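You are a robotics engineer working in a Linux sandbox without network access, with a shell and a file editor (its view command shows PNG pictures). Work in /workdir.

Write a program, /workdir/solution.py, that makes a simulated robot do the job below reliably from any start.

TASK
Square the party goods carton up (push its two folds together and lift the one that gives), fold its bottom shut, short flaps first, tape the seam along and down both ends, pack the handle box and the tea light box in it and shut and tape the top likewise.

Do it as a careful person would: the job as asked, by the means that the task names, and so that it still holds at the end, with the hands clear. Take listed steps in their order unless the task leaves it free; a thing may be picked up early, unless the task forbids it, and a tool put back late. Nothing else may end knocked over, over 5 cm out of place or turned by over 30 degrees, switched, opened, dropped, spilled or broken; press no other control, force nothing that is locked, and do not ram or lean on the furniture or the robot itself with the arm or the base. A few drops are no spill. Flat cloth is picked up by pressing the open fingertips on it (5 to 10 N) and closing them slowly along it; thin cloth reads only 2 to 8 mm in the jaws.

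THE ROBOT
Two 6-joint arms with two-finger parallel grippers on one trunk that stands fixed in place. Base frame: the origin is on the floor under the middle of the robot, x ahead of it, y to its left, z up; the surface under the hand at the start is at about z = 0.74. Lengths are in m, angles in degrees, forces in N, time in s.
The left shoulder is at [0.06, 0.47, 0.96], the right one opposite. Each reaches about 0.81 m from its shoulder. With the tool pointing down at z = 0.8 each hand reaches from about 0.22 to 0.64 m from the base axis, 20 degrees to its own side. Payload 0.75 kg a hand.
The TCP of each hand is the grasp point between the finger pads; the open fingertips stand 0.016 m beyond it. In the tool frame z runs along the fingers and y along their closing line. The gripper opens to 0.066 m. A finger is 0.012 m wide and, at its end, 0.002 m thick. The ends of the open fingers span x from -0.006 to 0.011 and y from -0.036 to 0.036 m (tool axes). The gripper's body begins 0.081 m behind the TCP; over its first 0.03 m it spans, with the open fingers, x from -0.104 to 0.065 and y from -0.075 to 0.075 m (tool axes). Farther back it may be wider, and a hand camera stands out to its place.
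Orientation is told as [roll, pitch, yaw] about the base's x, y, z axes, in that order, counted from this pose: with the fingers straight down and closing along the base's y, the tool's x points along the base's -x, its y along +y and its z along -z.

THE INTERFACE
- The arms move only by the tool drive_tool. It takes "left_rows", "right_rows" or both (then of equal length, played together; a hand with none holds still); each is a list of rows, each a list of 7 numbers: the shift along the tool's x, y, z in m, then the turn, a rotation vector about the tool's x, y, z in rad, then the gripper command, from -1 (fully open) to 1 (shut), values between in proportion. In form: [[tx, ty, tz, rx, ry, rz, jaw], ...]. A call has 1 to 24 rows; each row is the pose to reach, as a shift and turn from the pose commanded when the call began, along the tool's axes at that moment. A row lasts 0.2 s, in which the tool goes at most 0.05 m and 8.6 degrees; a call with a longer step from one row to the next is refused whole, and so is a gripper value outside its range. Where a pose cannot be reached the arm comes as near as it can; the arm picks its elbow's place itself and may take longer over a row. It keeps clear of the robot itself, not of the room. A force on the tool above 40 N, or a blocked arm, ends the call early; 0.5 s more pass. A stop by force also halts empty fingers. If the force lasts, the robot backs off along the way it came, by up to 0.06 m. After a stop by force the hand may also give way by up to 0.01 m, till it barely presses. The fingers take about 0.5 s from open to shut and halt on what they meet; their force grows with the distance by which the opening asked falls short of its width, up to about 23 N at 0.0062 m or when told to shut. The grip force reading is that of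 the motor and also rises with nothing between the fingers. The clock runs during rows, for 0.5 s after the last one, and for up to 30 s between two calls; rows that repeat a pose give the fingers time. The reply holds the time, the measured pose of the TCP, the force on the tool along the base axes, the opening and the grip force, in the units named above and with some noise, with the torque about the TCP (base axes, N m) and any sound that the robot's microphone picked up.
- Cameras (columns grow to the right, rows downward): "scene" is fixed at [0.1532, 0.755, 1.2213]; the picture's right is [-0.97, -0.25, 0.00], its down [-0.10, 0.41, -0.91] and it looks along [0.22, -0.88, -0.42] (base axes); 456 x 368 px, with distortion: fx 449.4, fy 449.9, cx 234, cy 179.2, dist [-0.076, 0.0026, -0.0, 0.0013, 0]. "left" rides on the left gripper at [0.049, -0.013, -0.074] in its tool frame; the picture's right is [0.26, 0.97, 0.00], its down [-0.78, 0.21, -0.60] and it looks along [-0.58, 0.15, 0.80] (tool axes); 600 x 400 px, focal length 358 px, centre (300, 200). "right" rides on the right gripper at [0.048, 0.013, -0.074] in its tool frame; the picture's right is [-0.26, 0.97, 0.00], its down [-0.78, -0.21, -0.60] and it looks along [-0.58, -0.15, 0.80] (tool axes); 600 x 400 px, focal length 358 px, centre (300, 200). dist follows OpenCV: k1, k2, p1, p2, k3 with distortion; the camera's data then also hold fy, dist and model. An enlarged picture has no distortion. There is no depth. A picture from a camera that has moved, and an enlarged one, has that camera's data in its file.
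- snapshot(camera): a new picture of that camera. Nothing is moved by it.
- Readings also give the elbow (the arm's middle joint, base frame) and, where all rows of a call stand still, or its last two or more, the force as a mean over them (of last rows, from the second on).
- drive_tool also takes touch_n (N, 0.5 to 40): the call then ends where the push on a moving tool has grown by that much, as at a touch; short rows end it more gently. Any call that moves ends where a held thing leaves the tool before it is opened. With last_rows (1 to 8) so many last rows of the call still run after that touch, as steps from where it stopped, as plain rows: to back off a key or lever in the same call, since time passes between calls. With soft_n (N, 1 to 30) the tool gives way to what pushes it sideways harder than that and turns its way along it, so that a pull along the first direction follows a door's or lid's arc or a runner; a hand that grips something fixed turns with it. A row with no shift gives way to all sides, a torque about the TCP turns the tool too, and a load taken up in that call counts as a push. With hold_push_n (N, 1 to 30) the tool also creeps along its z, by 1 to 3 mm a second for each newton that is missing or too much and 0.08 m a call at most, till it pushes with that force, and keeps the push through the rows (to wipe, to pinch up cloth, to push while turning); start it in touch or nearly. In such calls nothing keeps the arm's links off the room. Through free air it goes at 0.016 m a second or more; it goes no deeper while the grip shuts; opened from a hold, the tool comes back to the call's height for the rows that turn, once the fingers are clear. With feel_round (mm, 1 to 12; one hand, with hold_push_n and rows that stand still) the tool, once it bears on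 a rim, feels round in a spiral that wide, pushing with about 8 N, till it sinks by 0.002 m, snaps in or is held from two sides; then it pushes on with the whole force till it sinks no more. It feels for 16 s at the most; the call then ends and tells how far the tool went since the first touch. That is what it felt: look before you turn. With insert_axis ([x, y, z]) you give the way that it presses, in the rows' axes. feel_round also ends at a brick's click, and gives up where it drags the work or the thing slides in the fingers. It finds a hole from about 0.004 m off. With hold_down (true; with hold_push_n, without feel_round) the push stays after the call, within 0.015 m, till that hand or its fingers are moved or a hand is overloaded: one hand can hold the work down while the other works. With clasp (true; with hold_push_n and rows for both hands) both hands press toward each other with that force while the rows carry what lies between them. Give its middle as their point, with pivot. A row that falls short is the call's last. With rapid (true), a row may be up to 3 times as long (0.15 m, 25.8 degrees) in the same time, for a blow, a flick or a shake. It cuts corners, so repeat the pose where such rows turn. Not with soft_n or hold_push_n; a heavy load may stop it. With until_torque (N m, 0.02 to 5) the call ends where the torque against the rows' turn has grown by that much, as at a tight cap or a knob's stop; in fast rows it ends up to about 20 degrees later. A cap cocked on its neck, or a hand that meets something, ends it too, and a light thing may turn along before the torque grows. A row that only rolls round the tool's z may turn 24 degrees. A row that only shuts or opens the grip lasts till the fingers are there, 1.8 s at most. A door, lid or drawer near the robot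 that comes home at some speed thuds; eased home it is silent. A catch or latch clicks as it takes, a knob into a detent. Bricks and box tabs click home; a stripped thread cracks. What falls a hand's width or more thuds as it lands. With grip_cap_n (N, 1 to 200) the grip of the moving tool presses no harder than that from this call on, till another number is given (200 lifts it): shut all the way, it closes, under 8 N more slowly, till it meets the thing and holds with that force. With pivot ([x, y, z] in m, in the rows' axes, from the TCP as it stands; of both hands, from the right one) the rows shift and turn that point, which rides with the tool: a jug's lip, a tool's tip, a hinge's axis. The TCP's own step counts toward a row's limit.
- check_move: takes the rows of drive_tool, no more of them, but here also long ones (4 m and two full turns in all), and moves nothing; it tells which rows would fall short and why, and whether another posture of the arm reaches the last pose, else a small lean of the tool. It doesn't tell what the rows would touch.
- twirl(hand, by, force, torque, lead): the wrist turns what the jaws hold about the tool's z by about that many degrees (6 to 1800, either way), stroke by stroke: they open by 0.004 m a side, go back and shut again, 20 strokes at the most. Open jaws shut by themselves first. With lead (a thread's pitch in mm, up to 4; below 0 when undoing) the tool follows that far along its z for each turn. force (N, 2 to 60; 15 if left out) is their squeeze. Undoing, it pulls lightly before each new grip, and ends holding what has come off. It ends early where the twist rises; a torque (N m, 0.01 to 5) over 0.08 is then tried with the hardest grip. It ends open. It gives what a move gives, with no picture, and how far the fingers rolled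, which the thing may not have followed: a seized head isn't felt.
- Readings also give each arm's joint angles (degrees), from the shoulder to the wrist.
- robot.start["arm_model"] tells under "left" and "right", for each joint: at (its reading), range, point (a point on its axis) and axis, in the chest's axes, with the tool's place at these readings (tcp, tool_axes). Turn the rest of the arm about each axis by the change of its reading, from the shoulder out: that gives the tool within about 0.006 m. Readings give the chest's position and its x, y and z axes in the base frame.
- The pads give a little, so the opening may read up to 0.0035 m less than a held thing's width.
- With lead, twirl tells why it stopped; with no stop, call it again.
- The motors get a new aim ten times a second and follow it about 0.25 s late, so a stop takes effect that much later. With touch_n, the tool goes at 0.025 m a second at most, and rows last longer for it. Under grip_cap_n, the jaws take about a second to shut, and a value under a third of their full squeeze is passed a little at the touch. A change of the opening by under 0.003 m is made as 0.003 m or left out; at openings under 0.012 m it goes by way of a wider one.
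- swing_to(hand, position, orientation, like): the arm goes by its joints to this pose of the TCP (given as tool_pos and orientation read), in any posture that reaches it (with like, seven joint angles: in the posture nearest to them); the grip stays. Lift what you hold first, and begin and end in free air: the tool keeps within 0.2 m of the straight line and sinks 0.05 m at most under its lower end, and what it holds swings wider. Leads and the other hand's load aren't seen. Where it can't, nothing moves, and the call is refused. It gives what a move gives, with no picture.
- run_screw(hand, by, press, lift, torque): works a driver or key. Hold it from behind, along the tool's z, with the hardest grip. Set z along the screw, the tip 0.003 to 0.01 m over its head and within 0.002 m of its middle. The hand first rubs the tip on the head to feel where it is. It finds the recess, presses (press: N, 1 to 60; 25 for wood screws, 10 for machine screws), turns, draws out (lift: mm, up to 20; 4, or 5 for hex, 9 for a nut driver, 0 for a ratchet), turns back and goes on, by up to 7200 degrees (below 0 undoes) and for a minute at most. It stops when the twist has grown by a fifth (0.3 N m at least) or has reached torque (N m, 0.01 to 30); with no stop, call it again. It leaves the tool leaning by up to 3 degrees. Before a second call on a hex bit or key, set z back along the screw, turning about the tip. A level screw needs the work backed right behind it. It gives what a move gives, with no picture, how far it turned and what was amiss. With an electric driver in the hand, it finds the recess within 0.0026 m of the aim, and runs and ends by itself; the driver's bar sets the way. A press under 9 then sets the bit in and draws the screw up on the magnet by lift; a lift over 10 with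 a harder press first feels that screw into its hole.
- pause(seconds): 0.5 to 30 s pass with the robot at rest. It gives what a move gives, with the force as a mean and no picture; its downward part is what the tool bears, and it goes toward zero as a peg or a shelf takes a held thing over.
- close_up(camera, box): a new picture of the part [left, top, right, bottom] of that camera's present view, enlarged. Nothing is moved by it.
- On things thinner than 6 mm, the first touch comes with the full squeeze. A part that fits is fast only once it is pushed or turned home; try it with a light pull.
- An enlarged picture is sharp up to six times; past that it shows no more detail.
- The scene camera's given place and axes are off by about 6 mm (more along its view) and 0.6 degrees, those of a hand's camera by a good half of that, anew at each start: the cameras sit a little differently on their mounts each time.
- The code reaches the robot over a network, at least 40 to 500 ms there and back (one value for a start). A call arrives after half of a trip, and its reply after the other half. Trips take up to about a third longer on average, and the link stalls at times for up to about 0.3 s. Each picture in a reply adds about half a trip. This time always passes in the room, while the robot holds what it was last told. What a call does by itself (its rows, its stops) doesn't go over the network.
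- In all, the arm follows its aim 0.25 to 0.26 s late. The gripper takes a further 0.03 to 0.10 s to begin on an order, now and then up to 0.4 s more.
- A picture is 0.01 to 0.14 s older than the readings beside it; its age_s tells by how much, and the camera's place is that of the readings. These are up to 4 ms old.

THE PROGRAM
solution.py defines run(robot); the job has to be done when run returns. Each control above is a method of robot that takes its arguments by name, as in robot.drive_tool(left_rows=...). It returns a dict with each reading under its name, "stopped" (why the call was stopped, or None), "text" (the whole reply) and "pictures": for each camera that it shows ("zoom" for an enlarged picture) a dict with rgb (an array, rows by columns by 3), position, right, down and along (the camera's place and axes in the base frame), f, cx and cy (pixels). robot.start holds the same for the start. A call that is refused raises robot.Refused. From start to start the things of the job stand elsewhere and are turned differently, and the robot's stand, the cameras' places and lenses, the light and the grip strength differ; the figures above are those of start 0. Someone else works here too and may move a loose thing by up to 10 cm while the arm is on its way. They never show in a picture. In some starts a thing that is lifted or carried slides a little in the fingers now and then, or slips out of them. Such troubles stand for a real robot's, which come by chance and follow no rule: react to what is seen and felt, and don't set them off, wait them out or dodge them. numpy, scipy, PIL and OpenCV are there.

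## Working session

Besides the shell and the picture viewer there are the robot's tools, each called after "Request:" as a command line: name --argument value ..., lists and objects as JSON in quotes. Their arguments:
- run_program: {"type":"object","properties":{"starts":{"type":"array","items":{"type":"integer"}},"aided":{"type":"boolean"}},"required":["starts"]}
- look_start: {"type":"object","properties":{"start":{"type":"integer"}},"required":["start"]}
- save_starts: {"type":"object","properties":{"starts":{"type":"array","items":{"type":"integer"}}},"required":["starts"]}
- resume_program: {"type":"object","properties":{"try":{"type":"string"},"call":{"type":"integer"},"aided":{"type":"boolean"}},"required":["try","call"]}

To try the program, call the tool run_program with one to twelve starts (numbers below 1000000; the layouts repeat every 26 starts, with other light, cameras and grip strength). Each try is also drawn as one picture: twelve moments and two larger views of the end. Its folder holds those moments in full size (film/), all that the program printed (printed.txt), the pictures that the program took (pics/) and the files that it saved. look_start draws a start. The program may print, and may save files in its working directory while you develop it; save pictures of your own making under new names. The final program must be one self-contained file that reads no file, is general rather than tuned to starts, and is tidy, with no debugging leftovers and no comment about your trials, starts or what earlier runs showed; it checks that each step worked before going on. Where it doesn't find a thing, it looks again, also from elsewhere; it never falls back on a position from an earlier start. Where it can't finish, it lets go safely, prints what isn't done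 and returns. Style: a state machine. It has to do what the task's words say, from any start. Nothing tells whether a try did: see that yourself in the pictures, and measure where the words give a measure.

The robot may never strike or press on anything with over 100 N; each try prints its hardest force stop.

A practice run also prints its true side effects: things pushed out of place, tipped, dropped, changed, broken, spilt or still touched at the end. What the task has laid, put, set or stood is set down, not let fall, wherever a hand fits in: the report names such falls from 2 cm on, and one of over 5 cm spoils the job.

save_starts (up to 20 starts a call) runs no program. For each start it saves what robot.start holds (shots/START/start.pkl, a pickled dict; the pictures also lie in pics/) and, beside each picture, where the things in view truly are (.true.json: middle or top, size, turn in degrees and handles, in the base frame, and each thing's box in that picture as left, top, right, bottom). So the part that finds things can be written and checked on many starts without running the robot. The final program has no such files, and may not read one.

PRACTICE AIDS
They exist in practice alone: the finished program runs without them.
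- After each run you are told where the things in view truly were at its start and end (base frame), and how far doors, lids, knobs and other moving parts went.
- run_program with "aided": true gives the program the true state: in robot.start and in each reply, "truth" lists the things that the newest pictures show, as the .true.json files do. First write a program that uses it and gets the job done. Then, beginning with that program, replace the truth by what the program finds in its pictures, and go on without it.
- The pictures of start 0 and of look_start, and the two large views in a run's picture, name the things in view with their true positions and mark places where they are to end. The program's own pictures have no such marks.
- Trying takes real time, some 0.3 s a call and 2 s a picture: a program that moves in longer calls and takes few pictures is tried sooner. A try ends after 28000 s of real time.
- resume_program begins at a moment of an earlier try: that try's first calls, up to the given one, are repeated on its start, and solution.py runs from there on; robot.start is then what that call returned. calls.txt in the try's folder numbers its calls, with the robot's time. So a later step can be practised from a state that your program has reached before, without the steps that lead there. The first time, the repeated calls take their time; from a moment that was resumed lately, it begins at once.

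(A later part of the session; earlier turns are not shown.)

```bash
cd /workdir; cat src/b_eyes.py
```

```text
# ---------------------------------------------------------------------------- pictures

# Each colour as (log red/green, log blue/green) from grey, and how far it spreads along and across that.
COLOURS = {"mat": ((-0.25, -0.24), 0.10, 0.08), "card": ((0.22, -0.38), 0.11, 0.08), "tape": ((0.42, -0.88), 0.2, 0.1),
           "orange": ((0.74, -0.85), 0.3, 0.11), "purple": ((0.38, 0.62), 0.25, 0.12), "blue": ((-0.5, 0.38), 0.22, 0.12),
           "grey": ((0.03, -0.01), 0.09, 0.08)}


def colour_shares(rgb):
    """How much each pixel looks like each colour, with grey split into "light" and "dark", as on the robot."""
    level = np.log(cv2.GaussianBlur(rgb.astype(np.float32), (0, 0), 0.7) + 4)
    chroma = level[..., [0, 2]] - level[..., [1]]
    greys = chroma[(np.linalg.norm(chroma, axis=2) < 0.16) & (level[..., 1] > 3.2)]
    chroma = chroma - (np.median(greys, axis=0) if len(greys) > 500 else 0)
    fits = {}
    for name, (centre, along, across) in COLOURS.items():
        a, b = unit(centre)
        offset = (chroma - centre) @ np.array([[a / along, -b / across], [b / along, a / across]])
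        fits[name] = (1 + (offset ** 2).sum(axis=2) / 4) ** -4
    total = sum(fits.values()) / np.clip((level.max(axis=2) - 2.6) / 0.5, 1e-6, 1)
    shares = {name: (fit / total).astype(np.float32) for name, fit in fits.items()}
    grey, light = shares.pop("grey"), np.clip((level[..., 1] - 4.65) / 0.3, 0, 1)
    return dict(shares, light=grey * light, dark=grey * (1 - light))


class View:
    """A picture with its camera. A hand's camera is truly turned by some degrees about that hand."""

    def __init__(self, picture, hand_position=None):
        self.position = vec(*picture["position"])
        self.axes = np.array([picture[axis] for axis in ("right", "down", "along")], float).T
        self.focal = vec(picture["f"], picture.get("fy", picture["f"]))
        self.centre = vec(picture["cx"], picture["cy"]) - 0.5
        self.rgb = np.ascontiguousarray(picture["rgb"])
        if picture.get("dist") is not None:
            matrix = np.block([[np.diag(self.focal), self.centre[:, None]], [UP]])
            self.rgb = cv2.undistort(self.rgb, matrix, vec(*picture["dist"]))
        self.on_hand = hand_position is not None
        self.pivot = hand_position if self.on_hand else self.position
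        turn, shift = (math.radians(3), 0.005) if self.on_hand else (math.radians(0.45), 0.005)
        self.slack = vec(turn, turn, turn, shift, shift, shift, 0.6)
        self.shares = colour_shares(self.rgb)
        self.clear = np.ones(self.rgb.shape[:2], np.float32)

    def camera(self, correction=None):
        """The camera's place and axes; a correction holds a turn, a shift and the swelling of outlines."""
        if correction is None:
            return self.position, self.axes
        turn = turned(correction[:3])
        return self.pivot + turn @ (self.position - self.pivot) + correction[3:6], turn @ self.axes

    def pinned(self, correction, shift):
        """This view with its camera corrected, and then free only to shift by about so much."""
        view = copy.copy(self)
        view.position, view.axes = self.camera(correction)
        view.on_hand, view.slack = False, vec(1e-4, 1e-4, 1e-4, shift, shift, shift, 0.5)
        return view

    def project(self, points, correction=None):
        position, axes = self.camera(correction)
        local = (points - position) @ axes
        return np.where(local[..., 2:] > 0.02, local[..., :2] / np.maximum(local[..., 2:], 0.02), 9) * self.focal + self.centre

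    def rays(self, pixels, correction=None):
        position, axes = self.camera(correction)
        flat = (pixels - self.centre) / self.focal
        return position, np.concatenate([flat, np.ones_like(flat[..., :1])], axis=-1) @ axes.T

    def covers(self, faces, pixels, correction):
        """Which of the pixels show one of the faces."""
        position, rays = self.rays(pixels, correction)
        normals = np.cross(faces[:, 1], faces[:, 2])
        duals = np.linalg.inv(np.stack([faces[:, 1], faces[:, 2], normals], axis=-1))
        start, step = np.einsum("fij,fj->fi", duals, position - faces[:, 0]), np.einsum("fij,nj->nfi", duals, rays)
        depth = -start[:, 2] / np.where(np.abs(step[..., 2]) > 1e-9, step[..., 2], 1e-9)
        inside = np.abs(start[:, :2] + depth[..., None] * step[..., :2] - 0.5).max(axis=2) <= 0.5
        return (inside & (depth > 0)).any(axis=1)

    def evidence(self, colours):
        """How much each pixel speaks for a thing, by the weights in colours; other colours speak against it."""
        others = sum(share for name, share in self.shares.items() if name not in colours)
        return (sum(weight * self.shares[name] for name, weight in colours.items())
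                - cv2.morphologyEx(others, cv2.MORPH_OPEN, np.ones((5, 5))))


def sample(image, pixels):
    """The image's values at the pixels, with 0 outside it."""
    return ndimage.map_coordinates(image, [pixels[..., 1], pixels[..., 0]], order=1, cval=0.0)


# ---------------------------------------------------------------------------- models of the things

# A model gives, for its own measures, a thing's faces in its own frame: each as a corner and two edges.
Model = namedtuple("Model", "faces colours")


def cuboid(low, high):
    low, edges = vec(*low), np.diag(vec(*high) - vec(*low))
    return [(low + far * edges[i], edges[i - 1], edges[i - 2]) for i in range(3) for far in (0, 1)]


def drum(x, y, radius, low, high):
    rim = [vec(x, y, high) + radius * heading(angle) for angle in range(0, 361, 30)]
    return ([(a, b - a, (low - high) * UP) for a, b in zip(rim, rim[1:])]
            + [(rim[i], rim[i + 1] - rim[i], rim[i + 7] - rim[i]) for i in range(6)])


def box_model(name):
    length, width, height = BOX_SIZES[name]
    faces = cuboid((-length / 2, -width / 2, TABLE), (length / 2, width / 2, TABLE + height))
    return Model(lambda: faces, {"purple" if name == "handle box" else "orange": 1, "dark": 0.3, "light": 0, "tape": 0})


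def gun_faces():
    return drum(0, 0, 0.0535, TABLE + 0.005, TABLE + 0.053) + cuboid((-0.188, -0.0365, TABLE + 0.013),
                                                                     (-0.062, -0.0165, TABLE + 0.045))


def finger_faces(length):
    """The ends of the open fingers, in the tool's frame."""
    return [(vec(-0.0016, side * 0.033, 0.016), vec(0.0102, 0, 0), length * vec(x, side * y, -1))
            for side in (-1, 1) for x, y in ((0.208, 0.423), (0.3, 0), (-0.171, 0))]


def tape_faces():
    """The gun's tape, from the roll to round the roller."""
    low = GUN_ROLLER[2] - TAPE_WIDTH / 2
    route = [vec(0.047, 0.025, low)] + [vec(*GUN_ROLLER[:2], low) + ROLLER_RADIUS * heading(angle)
                                        for angle in range(-150, 31, 45)]
    return [(a, b - a, TAPE_WIDTH * UP) for a, b in zip(route, route[1:])]


def moved(faces, origin, axes):
    faces = np.array(faces) @ axes.T
    faces[:, 0] += origin
    return faces


def tube_faces(opening):
    """The carton on its front wall, opened by an angle; flat, it is the blank."""
    corner, length = vec(0.1225, -FLAP - WALL / 2, TABLE + 0.002), vec(0, 2 * FLAP + WALL, 0)
    long, short = vec(-0.245, 0, 0), vec(-0.173 * cosd(opening), 0, 0.173 * sind(opening) + 0.003)
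    return [(corner, long, length), (corner, short, length), (corner + short, long, length),
            (corner + long, short, length)]


def standing_faces(end, skew, left, right, near, far):
    """The standing carton, out of square by skew, with its upper flaps folded in by these angles."""
    along, across = vec(HALF_LENGTH - 0.001, 0, 0), (HALF_WIDTH - 0.001) * heading(90 + skew)
    corners = [a * along + b * across for a, b in ((1, -1), (1, 1), (-1, 1), (-1, -1), (1, -1))]
    faces = [(corners[0] + TABLE * UP, -2 * along, 2 * across)] if end == "top" else []
    for a, b, angle, lift in zip(corners, corners[1:], (left, near, right, far), (0, BOARD) * 2):
        hinge, inward = a + (RIM[end] + lift) * UP, np.cross(UP, unit(b - a))
        faces += [(hinge, b - a, (TABLE - hinge[2]) * UP),
                  (hinge, b - a, FLAP * (cosd(angle) * UP + sind(angle) * inward))]
    return faces


GUN_MODEL = Model(gun_faces, dict(blue=1, tape=1, orange=1, card=0, dark=0))
CARD = dict(card=1, tape=1, orange=0, dark=0)


def placed(model, values):
    """The model's faces in the base frame; values holds x, y, yaw and the model's own measures."""
    return moved(model.faces(*values[3:]), vec(*values[:2], 0), rot_z(values[2]))


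def spots(faces, index, shares):
    return faces[index, 0] + np.einsum("ni,nij->nj", shares, faces[index, 1:])


# ---------------------------------------------------------------------------- fitting models to pictures

Fit = namedtuple("Fit", "values spread support edges corrections")


def search(model, views, xs, ys, yaws, measures=((),)):
    """Of all these places and measures, those at which most of the model falls on its colours.

    A hand's camera is allowed to see the model somewhat off, as far as it may be turned.
    """
    step, middle = xs[1] - xs[0], vec(xs.mean(), ys.mean(), TABLE)
    maps, allowances = [], []
    for view in views:
        distance = np.linalg.norm(middle - view.position)
        maps.append(cv2.GaussianBlur(view.evidence(model.colours), (0, 0),
                                     0.3 * step * view.focal[0] / distance))
        offsets = np.mgrid[-6:7, -6:7] * step / (view.slack[0] * distance + view.slack[3])
        allowances.append(-0.03 * (offsets ** 2).sum(axis=0))
    shifts = np.stack(np.meshgrid(xs, ys, [0], indexing="ij"), axis=-1)
    random, best = np.random.default_rng(0), (-np.inf, None)
    for own in measures:
        faces = np.array(model.faces(*own))
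        ends = np.cumsum(np.linalg.norm(np.cross(faces[:, 1], faces[:, 2]), axis=1))
        points = spots(faces, np.searchsorted(ends, np.linspace(0, ends[-1], 200)), random.beta(0.7, 0.7, (200, 2)))
        for yaw in yaws:
            cloud = shifts + points @ rot_z(yaw).T
            scores = sum(ndimage.grey_dilation(sample(image, view.project(cloud)).mean(axis=2), structure=allowance)
                         for view, image, allowance in zip(views, maps, allowances))
            if scores.max() > best[0]:
                best = scores.max(), vec(*shifts.reshape(-1, 3)[scores.argmax(), :2], yaw, *own)
    return best[1]


def aim(view, faces, evidence):
    """The correction that turns a hand's camera so that the faces fall on their colours."""
    if not view.on_hand:
        return np.zeros(7)
    cell, span = 4, 11
    coarse = cv2.resize(evidence, None, fx=1 / cell, fy=1 / cell, interpolation=cv2.INTER_AREA)
    rows, columns = np.mgrid[-span:coarse.shape[0] + span, -span:coarse.shape[1] + span]
    pixels = np.stack([columns, rows], axis=-1).reshape(-1, 2) * cell + (cell - 1) / 2
    mask = view.covers(faces, pixels, None).reshape(rows.shape).astype(np.float32)
    scores = cv2.matchTemplate(mask, coarse, cv2.TM_CCORR) / (mask.sum() + 20)
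    offsets = np.mgrid[span:-span - 1:-1, span:-span - 1:-1] * cell
    down, right = offsets.reshape(2, -1)[:, (scores - 0.15 * (offsets ** 2).sum(axis=0) / (span * cell) ** 2).argmax()]
    return np.concatenate([view.axes @ vec(down, -right, 0) / view.focal[0], np.zeros(4)])


def edge_spots(faces, spacing):
    """Points along all the faces' edges: the face, the shares of its two edges, and which edge it follows."""
    found = [(index, np.roll((share, far), edge), edge) for index, face in enumerate(faces) for edge in (0, 1)
             for count in [math.ceil(np.linalg.norm(face[1 + edge]) / spacing)]
             for share in (np.arange(count) + 0.5) / count for far in (0, 1)]
    return [np.array(column) for column in zip(*found)]


def find_outline(view, evidence, faces, edges, correction, reach):
    """Follows the model's outline and looks across it, reach pixels each way, for where the colours end.

    Returns the points on the outline, their outward normals, how far out the colours end, and whether
    that was seen sharply. Where the thing is hidden, only a bound is known, and the offset is what breaks it.
    """
    index, shares, edge = edges
    points = spots(faces, index, shares)
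    pixels = view.project(points, correction)
    tangents = view.project(points + 0.01 * faces[index, 1 + edge], correction) - pixels
    normals = tangents[:, ::-1] * (1, -1) / (np.linalg.norm(tangents, axis=1, keepdims=True) + 1e-9)
    side = (view.covers(faces, pixels - 1.5 * normals, correction).astype(int)
            - view.covers(faces, pixels + 1.5 * normals, correction))
    keep = np.flatnonzero((side != 0) & np.all((pixels > 2) & (pixels < vec(*evidence.shape[::-1]) - 3), axis=1))
    normals = normals[keep] * side[keep, None]
    steps = np.linspace(-reach, reach, 41)
    profiles = sample(evidence, pixels[keep, None] + (steps[:, None] + correction[6]) * normals[:, None])
    sums = (np.cumsum(profiles, axis=1) - profiles / 2) * (steps[1] - steps[0])
    near_best = sums >= sums.max(axis=1, keepdims=True) - 0.35
    inner, outer = steps[near_best.argmax(axis=1)], steps[40 - near_best[:, ::-1].argmax(axis=1)]
    sharp = (outer - inner < 3.5) & (inner > -reach) & (outer < reach)
    return keep, normals, np.where(sharp, (inner + outer) / 2, np.clip(0, inner, outer)), sharp


def fit(model, views, start, slack, reaches=(24, 24, 16, 12, 8, 8, 6, 6, 6)):
    """Moves the model, and the cameras within their slack, till its outline lies on that in the views."""
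    maps = [view.evidence(model.colours) for view in views]
    faces = placed(model, start)
    edges = edge_spots(faces, np.ptp(faces[:, 0], axis=0).max() / 35)
    count = len(start)
    slacks = np.concatenate([slack] + [view.slack for view in views])
    expected = np.concatenate([start, np.zeros(7 * len(views))])
    state = np.concatenate([start] + [aim(view, faces, image) for view, image in zip(views, maps)])
    for reach in reaches:
        faces = placed(model, state[:count])
        nudged = [placed(model, state[:count] + 0.01 * nudge) for nudge in np.diag(slack)]
        normal, pull, agreeing, telling = np.eye(len(state)), (expected - state) / slacks, [], []
        for number, (view, image) in enumerate(zip(views, maps)):
            own = slice(count + 7 * number, count + 7 * number + 7)
            scale = max(1, 0.3 / np.linalg.norm(faces[:, 0].mean(axis=0) - view.position))
            keep, normals, offsets, sharp = find_outline(view, image, faces, edges, state[own], reach * scale)
            normals, offsets = normals / scale, offsets / scale
            index, shares = edges[0][keep], edges[1][keep]
            points = spots(faces, index, shares)
            tried = ([view.project(spots(other, index, shares), state[own]) for other in nudged]
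                     + [view.project(points, state[own] + 0.01 * nudge) for nudge in np.diag(view.slack)])
            slopes = ((np.array(tried) - view.project(points, state[own])) * normals).sum(axis=2).T / 0.01
            slopes[:, -1] = view.slack[-1]
            rows = np.zeros((len(keep), len(state)))
            rows[:, :count], rows[:, own] = slopes[:, :count], slopes[:, count:]
            used = sharp | (offsets != 0)
            weights = used * np.clip(1 - (offsets / (0.8 * reach)) ** 2, 0, 1) ** 2 * 12 / reach / (10 + used.sum() / 15)
            normal += rows.T @ (weights[:, None] * rows)
            pull += rows.T @ (weights * offsets)
            agreeing.append(np.sum(sharp & (np.abs(offsets) < 2.5)))
            telling.append(np.sum(sharp | (np.abs(offsets) >= 2.5)))
        state = state + slacks * np.linalg.solve(normal, pull)
    spread = slack * np.sqrt(np.diag(np.linalg.inv(normal))[:count])
    return Fit(state[:count], spread, sum(agreeing) / (sum(telling) + 5), agreeing, state[count:].reshape(-1, 7))


def around(value, span, step):
    return value + step * np.arange(-round(span / step), round(span / step) + 1)


ALONGS, ACROSSES = around(0, 0.12, 0.001), around(0, 0.075, 0.0005)


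def from_above(view, image, carton, z):
    """The part of the image that shows the carton's top, in rows along the seam and columns across it."""
    grid = np.stack(np.meshgrid(ALONGS, ACROSSES, [z], indexing="ij"), axis=-1)[:, :, 0]
    return sample(image, view.project(carton.point() + grid @ rot_z(carton.yaw).T))


def darkness(view, carton, z, size):
    """How much darker the carton's top is in marks of up to this size than around them."""
    level = np.log(from_above(view, view.rgb[..., 0].astype(np.float32), carton, z) + 4)
    return (ndimage.grey_closing(level, size) - level) * from_above(view, view.clear, carton, z)


def on_seam(view, carton, z):
    """The view with its camera moved so that the seam, bare or taped, lies where it should."""
    tape = from_above(view, view.shares["tape"], carton, z)
    band = 3 * ndimage.uniform_filter1d(tape, 96, axis=1) - 2 * ndimage.uniform_filter1d(tape, 144, axis=1)
    marks = np.minimum(darkness(view, carton, z, (1, 15)), 0.5) + 0.2 * band

    def strength(line):
        columns = (line[0] + sind(line[1]) * ALONGS - ACROSSES[0]) / 0.0005
        return sample(marks, np.stack([columns, np.arange(len(ALONGS))], axis=-1)).mean()

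    shift, turn = max(itertools.product(around(0, 0.02, 0.0005), around(0, 6, 0.3)), key=strength)
    print("      seam %.0f %.1f %.2f" % (shift * 1e3, turn, strength((shift, turn))))
    if strength((shift, turn)) < 0.07:
        raise Unseen("the seam is not seen")
    seen, view = Place(*carton.point(0, shift)[:2], carton.yaw + turn), copy.copy(view)
    view.position, view.axes = carton.point(*seen.local(view.position)), rot_z(-turn) @ view.axes
    return view


Standing = namedtuple("Standing", "place skew short_flaps long_flaps")

# How far the short and the long flaps are folded in at the stages of shutting one end.
UPRIGHT, BROKEN, CREASED, SPRUNG, CLOSED = (0, 0), (40, 0), (95, 0), (90, 50), (90, 90)


class Eyes:
    """Finds the things in fresh pictures."""

    def __init__(self, arms):
        self.arms = arms
        self.mounts = {hand: [] for hand in HANDS}

    def look(self, cameras=HANDS + ("scene",)):
        views = []
        for camera in cameras:
            picture = self.arms.call("snapshot", camera=camera)["pictures"][camera]
            views.append(self.hand_view(camera, picture) if camera in HANDS else View(picture))
        return views

    def hand_view(self, hand, picture):
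        """The open fingers in the first pictures show how far the camera sits off its given place."""
        pose, mounts = self.arms.pose(hand), self.mounts[hand]
        view = View(picture, pose.p)
        if len(mounts) < 5 and self.arms.width(hand) > 0.065:
            fingers = Model(lambda: moved(finger_faces(0.03), pose.p, pose.R), dict(dark=1))
            found = fit(fingers, [view.pinned(None, 0.004)], np.zeros(3), vec(1e-6, 1e-6, 1e-4))
            if found.support > 0.5:
                mounts.append(found.corrections[0, 3:6] @ pose.R)
        if mounts:
            view.position = view.position + pose.R @ np.median(mounts, axis=0)
        for corner, one, other in moved(finger_faces(0.05), pose.p, pose.R):
            outline = view.project(corner + np.array([0 * one, one, one + other, other])).astype(np.int32)
            cv2.fillConvexPoly(view.clear, outline, 0)
        view.clear = cv2.erode(view.clear, np.ones((17, 17)))
        return view

    @staticmethod
    def locate(name, model, views, starts, slack=(0.03, 0.03, 12), least=0.5, **options):
        """The best fit from these starts, if it is a good one."""
        found = max((fit(model, views, start, vec(*slack), **options) for start in starts), key=lambda one: one.support)
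        if found.support < least or sum(found.edges) < 25 or found.spread[:2].max() > 0.015:
            raise Unseen(f"the {name} is not seen")
        return found

    def gun(self):
        views = self.look(("right", "scene"))
        start = search(GUN_MODEL, views, around(0.5, 0.26, 0.015), around(-0.6, 0.26, 0.015), around(12, 60, 10))
        return Place(*self.locate("tape gun", GUN_MODEL, views, [start]).values)

    def gun_below(self, prior):
        views = self.look(("right",))
        start = search(GUN_MODEL, views, around(prior.x, 0.03, 0.006), around(prior.y, 0.03, 0.006), [prior.yaw])
        return Place(*self.locate("tape gun", GUN_MODEL, views, [start]).values)

    def boxes(self, names):
        views, places = self.look(), {}
        for name in names:
            model = box_model(name)
            start = search(model, views, around(0.46, 0.28, 0.015), around(0.16, 0.32, 0.015), range(-90, 90, 15))
            places[name] = Place(*self.locate(name, model, views, [start]).values)
        return places

    def box_below(self, name, prior):
        model, views = box_model(name), self.look(("left",))
        start = search(model, views, around(prior.x, 0.04, 0.005), around(prior.y, 0.04, 0.005), around(prior.yaw, 12, 6))
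        return Place(*self.locate(name, model, views, [start]).values)

    def lying(self, flat):
        """The carton on its side: the middle of the wall that it lies on, and how far it is open."""
        model, views = Model(tube_faces, CARD), self.look()
        start = search(model, views, around(0.42, 0.2, 0.02), around(-0.12, 0.26, 0.02), around(90, 42, 7),
                       [(2,)] if flat else [(2,), (30,), (55,), (76,)])
        values = self.locate("carton", model, views, [start], (0.03, 0.03, 12, 0.5 if flat else 15)).values
        return Place(*values[:3]), values[3]

    def standing(self, prior, end, stages, cameras=HANDS + ("scene",)):
        """The standing carton, which is at one of the stages, with how far it is out of square and its flaps' angles."""
        model, views = Model(lambda *own: standing_faces(end, *own), CARD), self.look(cameras)
        starts = [search(model, views, around(prior.x, 0.14, 0.014), around(prior.y, 0.14, 0.014),
                         around(prior.yaw, 40, 8), [(0, short, short, long, long)]) for short, long in stages]
        values = self.locate("carton", model, views, starts, (0.03, 0.03, 12, 6, 25, 25, 10, 10)).values
        return Standing(Place(*values[:3]), values[3], values[4:6], values[6:])

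    def shut(self, prior, end, cameras):
        """The shut carton, and the left hand's view of it with the camera set right by the seam."""
        model, views = Model(lambda: standing_faces(end, 0, 90, 90, 90, 90), CARD), self.look(cameras)
        found = self.locate("carton", model, views, [vec(*prior)], (0.012, 0.012, 2), least=0.3)
        carton = Place(*found.values)
        return carton, on_seam(views[0].pinned(found.corrections[0], 1e-4), carton, TOP[end])

    def roller(self, prior, end, guess):
        """The shut carton and the held gun's roller, as the left hand sees them from astride the seam."""
        carton, view = self.shut(prior, end, ("left", "scene"))
        hand = self.arms.pose("right")

        def held(swing, slide, nod):
            axes = hand.R @ rot_y(swing - 90) @ rot_z(nod) @ rot_x(180)
            return hand.p[2] * UP - axes @ (GUN_GRIP - vec(slide, 0, 0)), axes

        model = Model(lambda *own: moved(tape_faces(), *held(*own)), dict(tape=1, orange=1, card=-0.5, dark=0))
        swing = math.degrees(math.atan2(guess[0], guess[2]))
        start = search(model, [view], around(hand.p[0], 0.004, 0.004), around(hand.p[1], 0.004, 0.004), [0],
                       itertools.product(around(swing, 30, 2), around(0.005, 0.036, 0.009), [0]))
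        values = self.locate("roller", model, [view], [vec(*hand.p[:2], *start[2:])], (0.004, 0.004, 1e-4, 10, 0.015, 3),
                             reaches=(16, 12, 12, 8, 8, 6, 6)).values
        origin, axes = held(*values[3:])
        return carton, vec(*values[:2], 0) + origin + axes @ GUN_ROLLER

    def roller_on_top(self, prior, end, guess):
        """How far along and across the seam the roller is, by its black end as seen from the left."""
        carton, view = self.shut(prior, end, ("left",))
        dark = darkness(view, carton, TOP[end], (25, 50)) > 0.8
        window = (np.abs(ALONGS - guess) < 0.04) & (np.abs(ALONGS) < 0.1)
        rows, columns = np.nonzero(dark & window[:, None] & (np.abs(ACROSSES) > 0.003) & (ACROSSES > -0.066))
        if len(rows) < 40:
            raise Unseen("the roller is not seen")
        last = np.argsort(columns)[:20]
        return vec(ALONGS[rows[last]].mean(), ACROSSES[columns[last]].mean() + ROLLER_END)

    def bare_seam(self, prior, end):
        """How much of the seam's length has no tape on it."""
        carton, view = self.shut(prior, end, ("left",))
        seam = np.ix_(np.abs(ALONGS) < 0.112, np.abs(ACROSSES) < 0.018)
        tape, clear = (from_above(view, image, carton, TOP[end])[seam].mean(axis=1)
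                       for image in (view.shares["tape"] + view.shares["orange"], view.clear))
        covered = tape > 0.4
        return 0.001 * np.sum(~covered & (clear > 0.9))
```

```bash
cd /workdir; cat src/d_boxes.py src/e_gun.py
```

```text
# ---------------------------------------------------------------------------- handling the boxes

Grasp = namedtuple("Grasp", "flip pitch roll offset")
PACKING_PITCH = 18
ANY_GRASP = sorted((Grasp(*choice) for choice in itertools.product(
    (0, 180), (0, 10, 20, 30, 40, -10, -20, -30, -40), (0, 10, -10, 20, -20), (0, 0.02, -0.02, 0.04, -0.04))),
    key=lambda grasp: abs(grasp.pitch - 10) + 3 * abs(grasp.roll) + 700 * abs(grasp.offset))
PACKING_GRASPS = [Grasp(flip, PACKING_PITCH, 0, 0) for flip in (0, 180)]


def grasp_pose(name, place, grasp, rise=0.0, jaw=OPEN):
    axes = rot_z(place.yaw + grasp.flip) @ rot_x(grasp.roll) @ rot_y(-grasp.pitch) @ TOOL_DOWN
    point = place.point(grasp.offset, 0, TABLE + BOX_SIZES[name][2] - 0.01)
    return Pose(point + rise * rot_z(place.yaw + grasp.flip) @ rot_x(grasp.roll) @ UP, axes, jaw)


def clear_of_robot(pose):
    """Whether the gripper's body stays off the plate that the robot stands on."""
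    body = pose.p + np.array(list(itertools.product((-0.104, 0.065), (-0.075, 0.075), (-0.081, -0.111)))) @ pose.R.T
    return not np.any((body[:, 0] < 0.18) & (body[:, 2] < 0.84))


def can_grasp(name, place, grasp):
    poses = [grasp_pose(name, place, grasp, rise) for rise in (0.1, 0)]
    return within_reach("left", *poses) and clear_of_robot(poses[-1])


def gap_between(outline, other):
    """The clear distance between two rectangles, below zero where they overlap."""
    gaps = []
    for one, two in ((outline, other), (other, outline)):
        for corner, neighbour in zip(one, np.roll(one, 1, axis=0)):
            gaps.append(((two - corner) @ unit(corner - neighbour)).min())
    return max(gaps)


class BoxWork:
    """The moves that the left hand makes with the boxes."""

    def __init__(self, arms, eyes):
        self.arms, self.eyes = arms, eyes

    def pick(self, name, place, grasp):
        """Takes a box, looking again on the way down; returns the height that the hand read at the grip."""
        arms = self.arms
        arms.swing(left=grasp_pose(name, place, grasp, 0.12))
        for rise in (0.12, 0.04):
            for _ in range(3):
                arms.move(left=grasp_pose(name, place, grasp, rise))
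                trim = arms.settle(left=grasp_pose(name, place, grasp, rise))["left"]
                before, place = place, self.eyes.box_below(name, place)
                if not can_grasp(name, place, grasp):
                    raise Trouble(f"the {name} has moved out of reach")
                if before.distance(place) < 0.015:
                    break
        for rise in (0.03, 0):
            arms.move(left=shifted(grasp_pose(name, place, grasp, rise), trim), step=0.012)
            if rise:
                trim = arms.settle(left=grasp_pose(name, place, grasp, rise))["left"]
        if arms.pose("left").p[2] > grasp_pose(name, place, grasp).p[2] + 0.012:
            raise Trouble(f"a finger has landed on the {name}")
        arms.grip("left", SHUT, hold=5, grip_cap_n=14)
        height = arms.pose("left").p[2]
        arms.move(left=shifted(grasp_pose(name, place, grasp, 0.1, SHUT), trim), step=0.02)
        self.check_grip(name)
        return height

    def check_grip(self, name):
        if abs(self.arms.width("left") - BOX_SIZES[name][1] + 0.002) > 0.006:
            raise Dropped(f"the {name} is not in the hand")

    def put(self, name, place, grasp, height):
        """Sets the held box down on the table."""
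        arms = self.arms
        arms.swing(left=grasp_pose(name, place, grasp, 0.1, SHUT), step=0.025, turn=6)
        arms.move(left=grasp_pose(name, place, grasp, 0.025, SHUT), step=0.02)
        self.check_grip(name)
        arms.move(left=shifted(arms.command["left"], (height - 0.005 - arms.pose("left").p[2]) * UP), step=0.008)
        arms.grip("left", OPEN)
        arms.move(left=grasp_pose(name, place, grasp, 0.12), step=0.025)

    def pack(self, name, carton, lean, height):
        """Lowers the held box into the carton, leaning the hand so that the box goes to one side."""
        arms = self.arms
        floor = height + 2 * BOARD + BOX_SIZES[name][1] / 2 * abs(sind(lean))

        def at(z, lean, jaw=SHUT):
            axes = rot_z(carton.yaw + 180) @ rot_x(lean) @ rot_y(-PACKING_PITCH) @ TOOL_DOWN
            point = carton.point(0.018) + 0.09 * axes[:, 2]
            return Pose(vec(point[0], point[1], z), axes, jaw)

        over = at(RIM_UPRIGHT + FLAP + 0.06, 12)
        arms.swing(left=shifted(over, 0.29 * heading(carton.yaw)), step=0.025, turn=6)
        arms.move(left=over, step=0.025)
        trim = arms.settle(left=over)["left"]
        self.check_grip(name)
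        arms.move(left=[shifted(at(floor + 0.16, 12), trim), shifted(at(floor + 0.11, lean), trim)], step=0.02)
        trim = arms.settle(left=at(floor + 0.11, lean))["left"]
        arms.move(left=shifted(at(floor + 0.03, lean), trim), step=0.015)
        arms.move(left=shifted(arms.command["left"], (floor - 0.008 - arms.pose("left").p[2]) * UP), step=0.008)
        print("pack", name, arms.pose("left").p[2] - floor, carton.local(arms.pose("left").p))
        arms.grip("left", OPEN)
        arms.move(left=shifted(at(floor + 0.11, lean, OPEN), trim), step=0.015, hold=0)
        arms.move(left=[at(floor + 0.16, 12, OPEN), over._replace(jaw=OPEN)], step=0.025)


# ---------------------------------------------------------------------------- handling the tape gun

GUN_NOSE = 0.235
ROLLER_IN_HAND = vec(0.10, 0.036, 0.21)
NEAR_LEAN = 57


def check_gun(arms):
    if not 0.018 < arms.width("right") < 0.03:
        raise Dropped("the tape gun is not in the hand")


class GunWork:
    """The moves that the right hand makes with the tape gun."""

    def __init__(self, arms, eyes):
        self.arms, self.eyes = arms, eyes

    @staticmethod
    def on_arc(gun, angle, rise=0.0, jaw=SHUT):
        """The hand at the handle while the gun is tipped up by angle about its nose."""
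        along = GUN_NOSE * (1 - cosd(angle)) - GUN_GRIP[2] * sind(angle)
        z = GUN_NOSE * sind(angle) + GUN_GRIP[2] * cosd(angle)
        return Pose(gun.point(GUN_GRIP[0] + along, GUN_GRIP[1], TABLE + z + rise),
                    leaning(gun.yaw + 180, angle / 3, 180), jaw)

    def take(self, gun):
        """Grips the handle lightly, lets the gun swing down as it is lifted, then grips it hard."""
        arms = self.arms
        arms.swing(right=self.on_arc(gun, 0, 0.16, OPEN))
        for _ in range(3):
            arms.move(right=self.on_arc(gun, 0, 0.09, OPEN))
            trim = arms.settle(right=self.on_arc(gun, 0, 0.09, OPEN))["right"]
            before, gun = gun, self.eyes.gun_below(gun)
            if before.distance(gun) < 0.015:
                break
        arms.move(right=[shifted(self.on_arc(gun, 0, rise, OPEN), trim) for rise in (0.05, -0.005)], step=0.015)
        arms.grip("right", SHUT, hold=6, grip_cap_n=13)
        check_gun(arms)
        arms.move(right=[shifted(self.on_arc(gun, angle, 0.006), trim) for angle in range(5, 61, 5)],
                  step=0.015, hold=0)
        arms.grip("right", SHUT, grip_cap_n=200)
        arms.move(right=shifted(self.on_arc(gun, 60, 0.07), vec(-0.03, 0, 0)), step=0.02, turn=4)
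        check_gun(arms)
        return gun

    def put_back(self, gun, roller):
        """Sets the gun's nose on the table and lowers the handle; roller tells how the gun hangs in the hand."""
        arms = self.arms
        steep = float(np.clip(0.75 * (90 - math.degrees(math.atan2(roller[0], roller[2]))), 30, 62))
        slide = np.clip(math.hypot(roller[0], roller[2]) - (GUN_ROLLER - GUN_GRIP)[0], -0.03, 0.03)
        gun = Place(*gun.point(-slide)[:2], gun.yaw)
        arms.move(right=shifted(self.on_arc(gun, steep, 0.07), vec(-0.03, 0, 0)), step=0.025, turn=5)
        check_gun(arms)
        arms.move(right=self.on_arc(gun, steep, 0.0), step=0.015, hold=0)
        arms.move(right=[self.on_arc(gun, angle, 0.002) for angle in np.linspace(steep, 0, 10)[1:-1]]
                  + [self.on_arc(gun, 0, -0.002)], step=0.015, hold=2, grip_cap_n=13)
        arms.grip("right", OPEN, grip_cap_n=200)
        arms.move(right=self.on_arc(gun, 0, 0.14, OPEN), step=0.025)

    def carry_out(self):
        self.arms.move(right=CARRY, step=0.025, turn=5)
        self.arms.swing(right=SKEWED, step=0.025, turn=6)
        self.arms.grip("right", SHUT)

    def carry_back(self):
        self.arms.move(right=SKEWED, step=0.025, turn=5)
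        self.arms.swing(right=CARRY, step=0.025, turn=6)


CARRY = Pose(vec(0.31, -0.50, 1.14), leaning(180, 10, 180), SHUT)
SKEWED = Pose(vec(0.33, -0.36, 1.21), leaning(167, 20, -90) @ rot_y(-26), SHUT)


class Taping:
    """One run of the held gun up the far wall, along the seam and down the near wall.

    A stage is the roller's aim along the seam, its height over the top, and the lean of the gun toward the near end.
    The tape is heard to rip off its roll as it sticks, some three times on the way over a wall.
    """

    def __init__(self, arms, eyes, carton, end):
        self.arms, self.eyes, self.carton, self.end = arms, eyes, carton, end
        self.roller, self.trim, self.drift = ROLLER_IN_HAND, np.zeros(3), np.zeros(2)
        self.along = self.depth = 0.0
        self.rips = 0

    def pose(self, along, z, lean):
        """The hand's pose that has the gun hanging in the seam's plane at a stage."""
        skew = math.degrees(math.atan2(self.roller[0], self.roller[2]))
        offset = math.degrees(math.asin(unit(self.roller)[1]))
        for more in range(16):
            axes = leaning(self.carton.yaw, lean + offset + more, -90) @ rot_y(-skew)
            pose = Pose(self.carton.point(*(vec(along, 0, TOP[self.end] + z) + self.trim)) - axes @ self.roller, axes, SHUT)
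            if stretch("right", pose) < 0.596:
                break
        return pose

    def read(self):
        """Where the arm's readings put the roller, in the carton's frame."""
        hand = self.arms.pose("right")
        return self.carton.local(hand.p + hand.R @ self.roller - TOP[self.end] * UP)

    def where(self):
        return self.read()[:2] + self.drift

    def go(self, along, z, lean):
        """Goes to a stage and returns the torque that pries the gun up."""
        self.arms.move(right=self.pose(along, z, lean), step=0.01)
        self.rips += "rip" in self.arms.listen()
        check_gun(self.arms)
        return self.arms.torque("right") @ heading(self.carton.yaw + 90)

    def line_up(self):
        """Brings the roller over the far end of the seam and measures where it is in the hand."""
        arms, hover = self.arms, vec(-0.165, 0, 0.025)
        arms.move(right=self.pose(-0.15, 0.06, 25), step=0.025, turn=5)
        for _ in range(4):
            arms.move(right=self.pose(hover[0], hover[2], 15), step=0.015, hold=2)
            check_gun(arms)
            hand, lag = arms.pose("right"), hover + self.trim - self.read()
            self.carton, seen = self.eyes.roller(self.carton, self.end, self.roller)
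            before, self.roller, self.trim = self.roller, (seen - hand.p) @ hand.R, lag * (0.5, 1, 0.5)
            if np.linalg.norm(self.roller - before) < 0.012:
                return
        raise Trouble("the tape gun does not keep its place in the hand")

    def watch(self):
        """Learns from the left hand's picture how far the roller has drifted from the readings."""
        try:
            error = self.eyes.roller_on_top(self.carton, self.end, self.where()[0]) - self.where()
        except Unseen:
            return
        self.drift = np.clip(self.drift + np.clip(error, -0.012, 0.012), -0.045, (0.01, 0.045))

    def press(self, along, z, lean, inward, watched=False):
        """Goes to a stage and corrects the aim till the roller is on the seam and the torque shows a firm press.

        The wrist has play, so the roller only presses once the hand aims well into the carton.
        """
        for _ in range(5):
            torque = self.go(along + self.depth * inward[0], z + self.depth * inward[1], lean)
            if watched:
                self.watch()
            off = self.where()[1]
            self.trim[1] -= np.clip(0.8 * off, -0.012, 0.012)
            self.depth = min(self.depth + np.clip(0.012 * (0.9 - torque), -0.008, 0.008), 0.035)
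            if torque > 0.45 and abs(off) < 0.007:
                return

    def wall(self, roll, rips):
        """Rolls over a wall, and again to either side till the tape was heard to stick; returns how often it was."""
        self.rips, start, best = rips, self.drift[1], (-1, None)
        for shift in (0, 0.013, -0.013, 0.026, -0.026):
            before, self.drift[1] = self.rips, start + shift
            roll()
            best = max(best, (self.rips - before, self.drift[1]), key=lambda pair: pair[0])
            if self.rips >= 3 or (self.rips == 2 and shift < 0):
                break
        self.drift[1] = best[1]
        return self.rips

    def up_far_wall(self):
        """Down the wall the gun has to hang plumb, or its plate is in the way; pressing there, the arm gives sideways."""
        wall = -HALF_LENGTH - ROLLER_RADIUS
        self.go(wall - 0.03, self.read()[2].clip(-0.02, 0.02), 11)
        self.go(wall - 0.02, -0.054, 3)
        free, self.depth = self.trim[1] - self.where()[1], 0.0
        self.trim[1], touches = free - 0.013, []
        for z, lean in ((-0.054, -5), (-0.038, -3), (-0.022, 0), (-0.009, 3), (0.002, 6)):
            self.press(wall + 0.034, z, lean, (1, 0))
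            touches.append(self.read()[0])
        self.trim[1], self.along = free, float(np.median(touches))

    def over_far_edge(self):
        """Rounds the edge and tapes the first of the seam, as far as the left hand leaves room."""
        edge, self.depth, self.rips = self.along + 0.014, 0.004, 0
        self.go(edge, 0.014, 12)
        self.trim[1] -= self.where()[1]
        self.go(edge + 0.014, 0.004, 16)
        for self.along in edge + vec(0.03, 0.047, 0.064):
            self.press(*self.on_top(), (0, -1))
        self.drift[0] = -0.018
        return self.rips

    def on_top(self):
        lean = float(np.interp(self.along, (-0.08, -0.04, 0.1), (17, 19, NEAR_LEAN)))
        return self.along, ROLLER_RADIUS - 0.02 - 0.0008 * (lean - 19), lean

    def roll_to(self, goal, watched=False):
        """Rolls along the top till the roller has come so far."""
        for _ in range(10):
            self.along += 0.018
            self.press(*self.on_top(), (0, -1), watched)
            if self.where()[0] > goal:
                return
        raise Trouble("the roller does not get along the seam")

    def off_near_edge(self):
        """Rolls on till the gun drops off the near edge."""
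        for _ in range(10):
            self.along += 0.008
            along, z, lean = self.on_top()
            if self.go(along, z - self.depth, lean) < -0.1:
                return
        raise Trouble("the roller does not come to the carton's near edge")

    def down_near_wall(self):
        """Feels for the wall right under its edge and rolls down it, gently, so that the carton stays."""
        for z in (-0.014, -0.024, -0.034):
            self.go(self.along, z, NEAR_LEAN)
            self.trim[1] -= self.where()[1] - 0.011
            for along in self.along - np.arange(0.012, 0.075, 0.007):
                torque = self.go(along, z, NEAR_LEAN)
                if self.read()[0] - along > 0.015 or torque > 0:
                    break
            if self.read()[0] - along > 0.015 and torque < 0:
                break
        else:
            raise Trouble("the roller does not meet the near wall")
        for z in np.arange(z - 0.012, z - 0.05, -0.012):
            self.go(self.read()[0] - 0.018, z, NEAR_LEAN)
        self.go(self.along + 0.005, z, NEAR_LEAN)

    def cut(self):
        """Draws the gun away till the tape breaks on its blade."""
        self.go(0.19, 0.07, 46)
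        self.arms.move(right=self.pose(0.05, 0.1, 36), step=0.025, turn=5)
```

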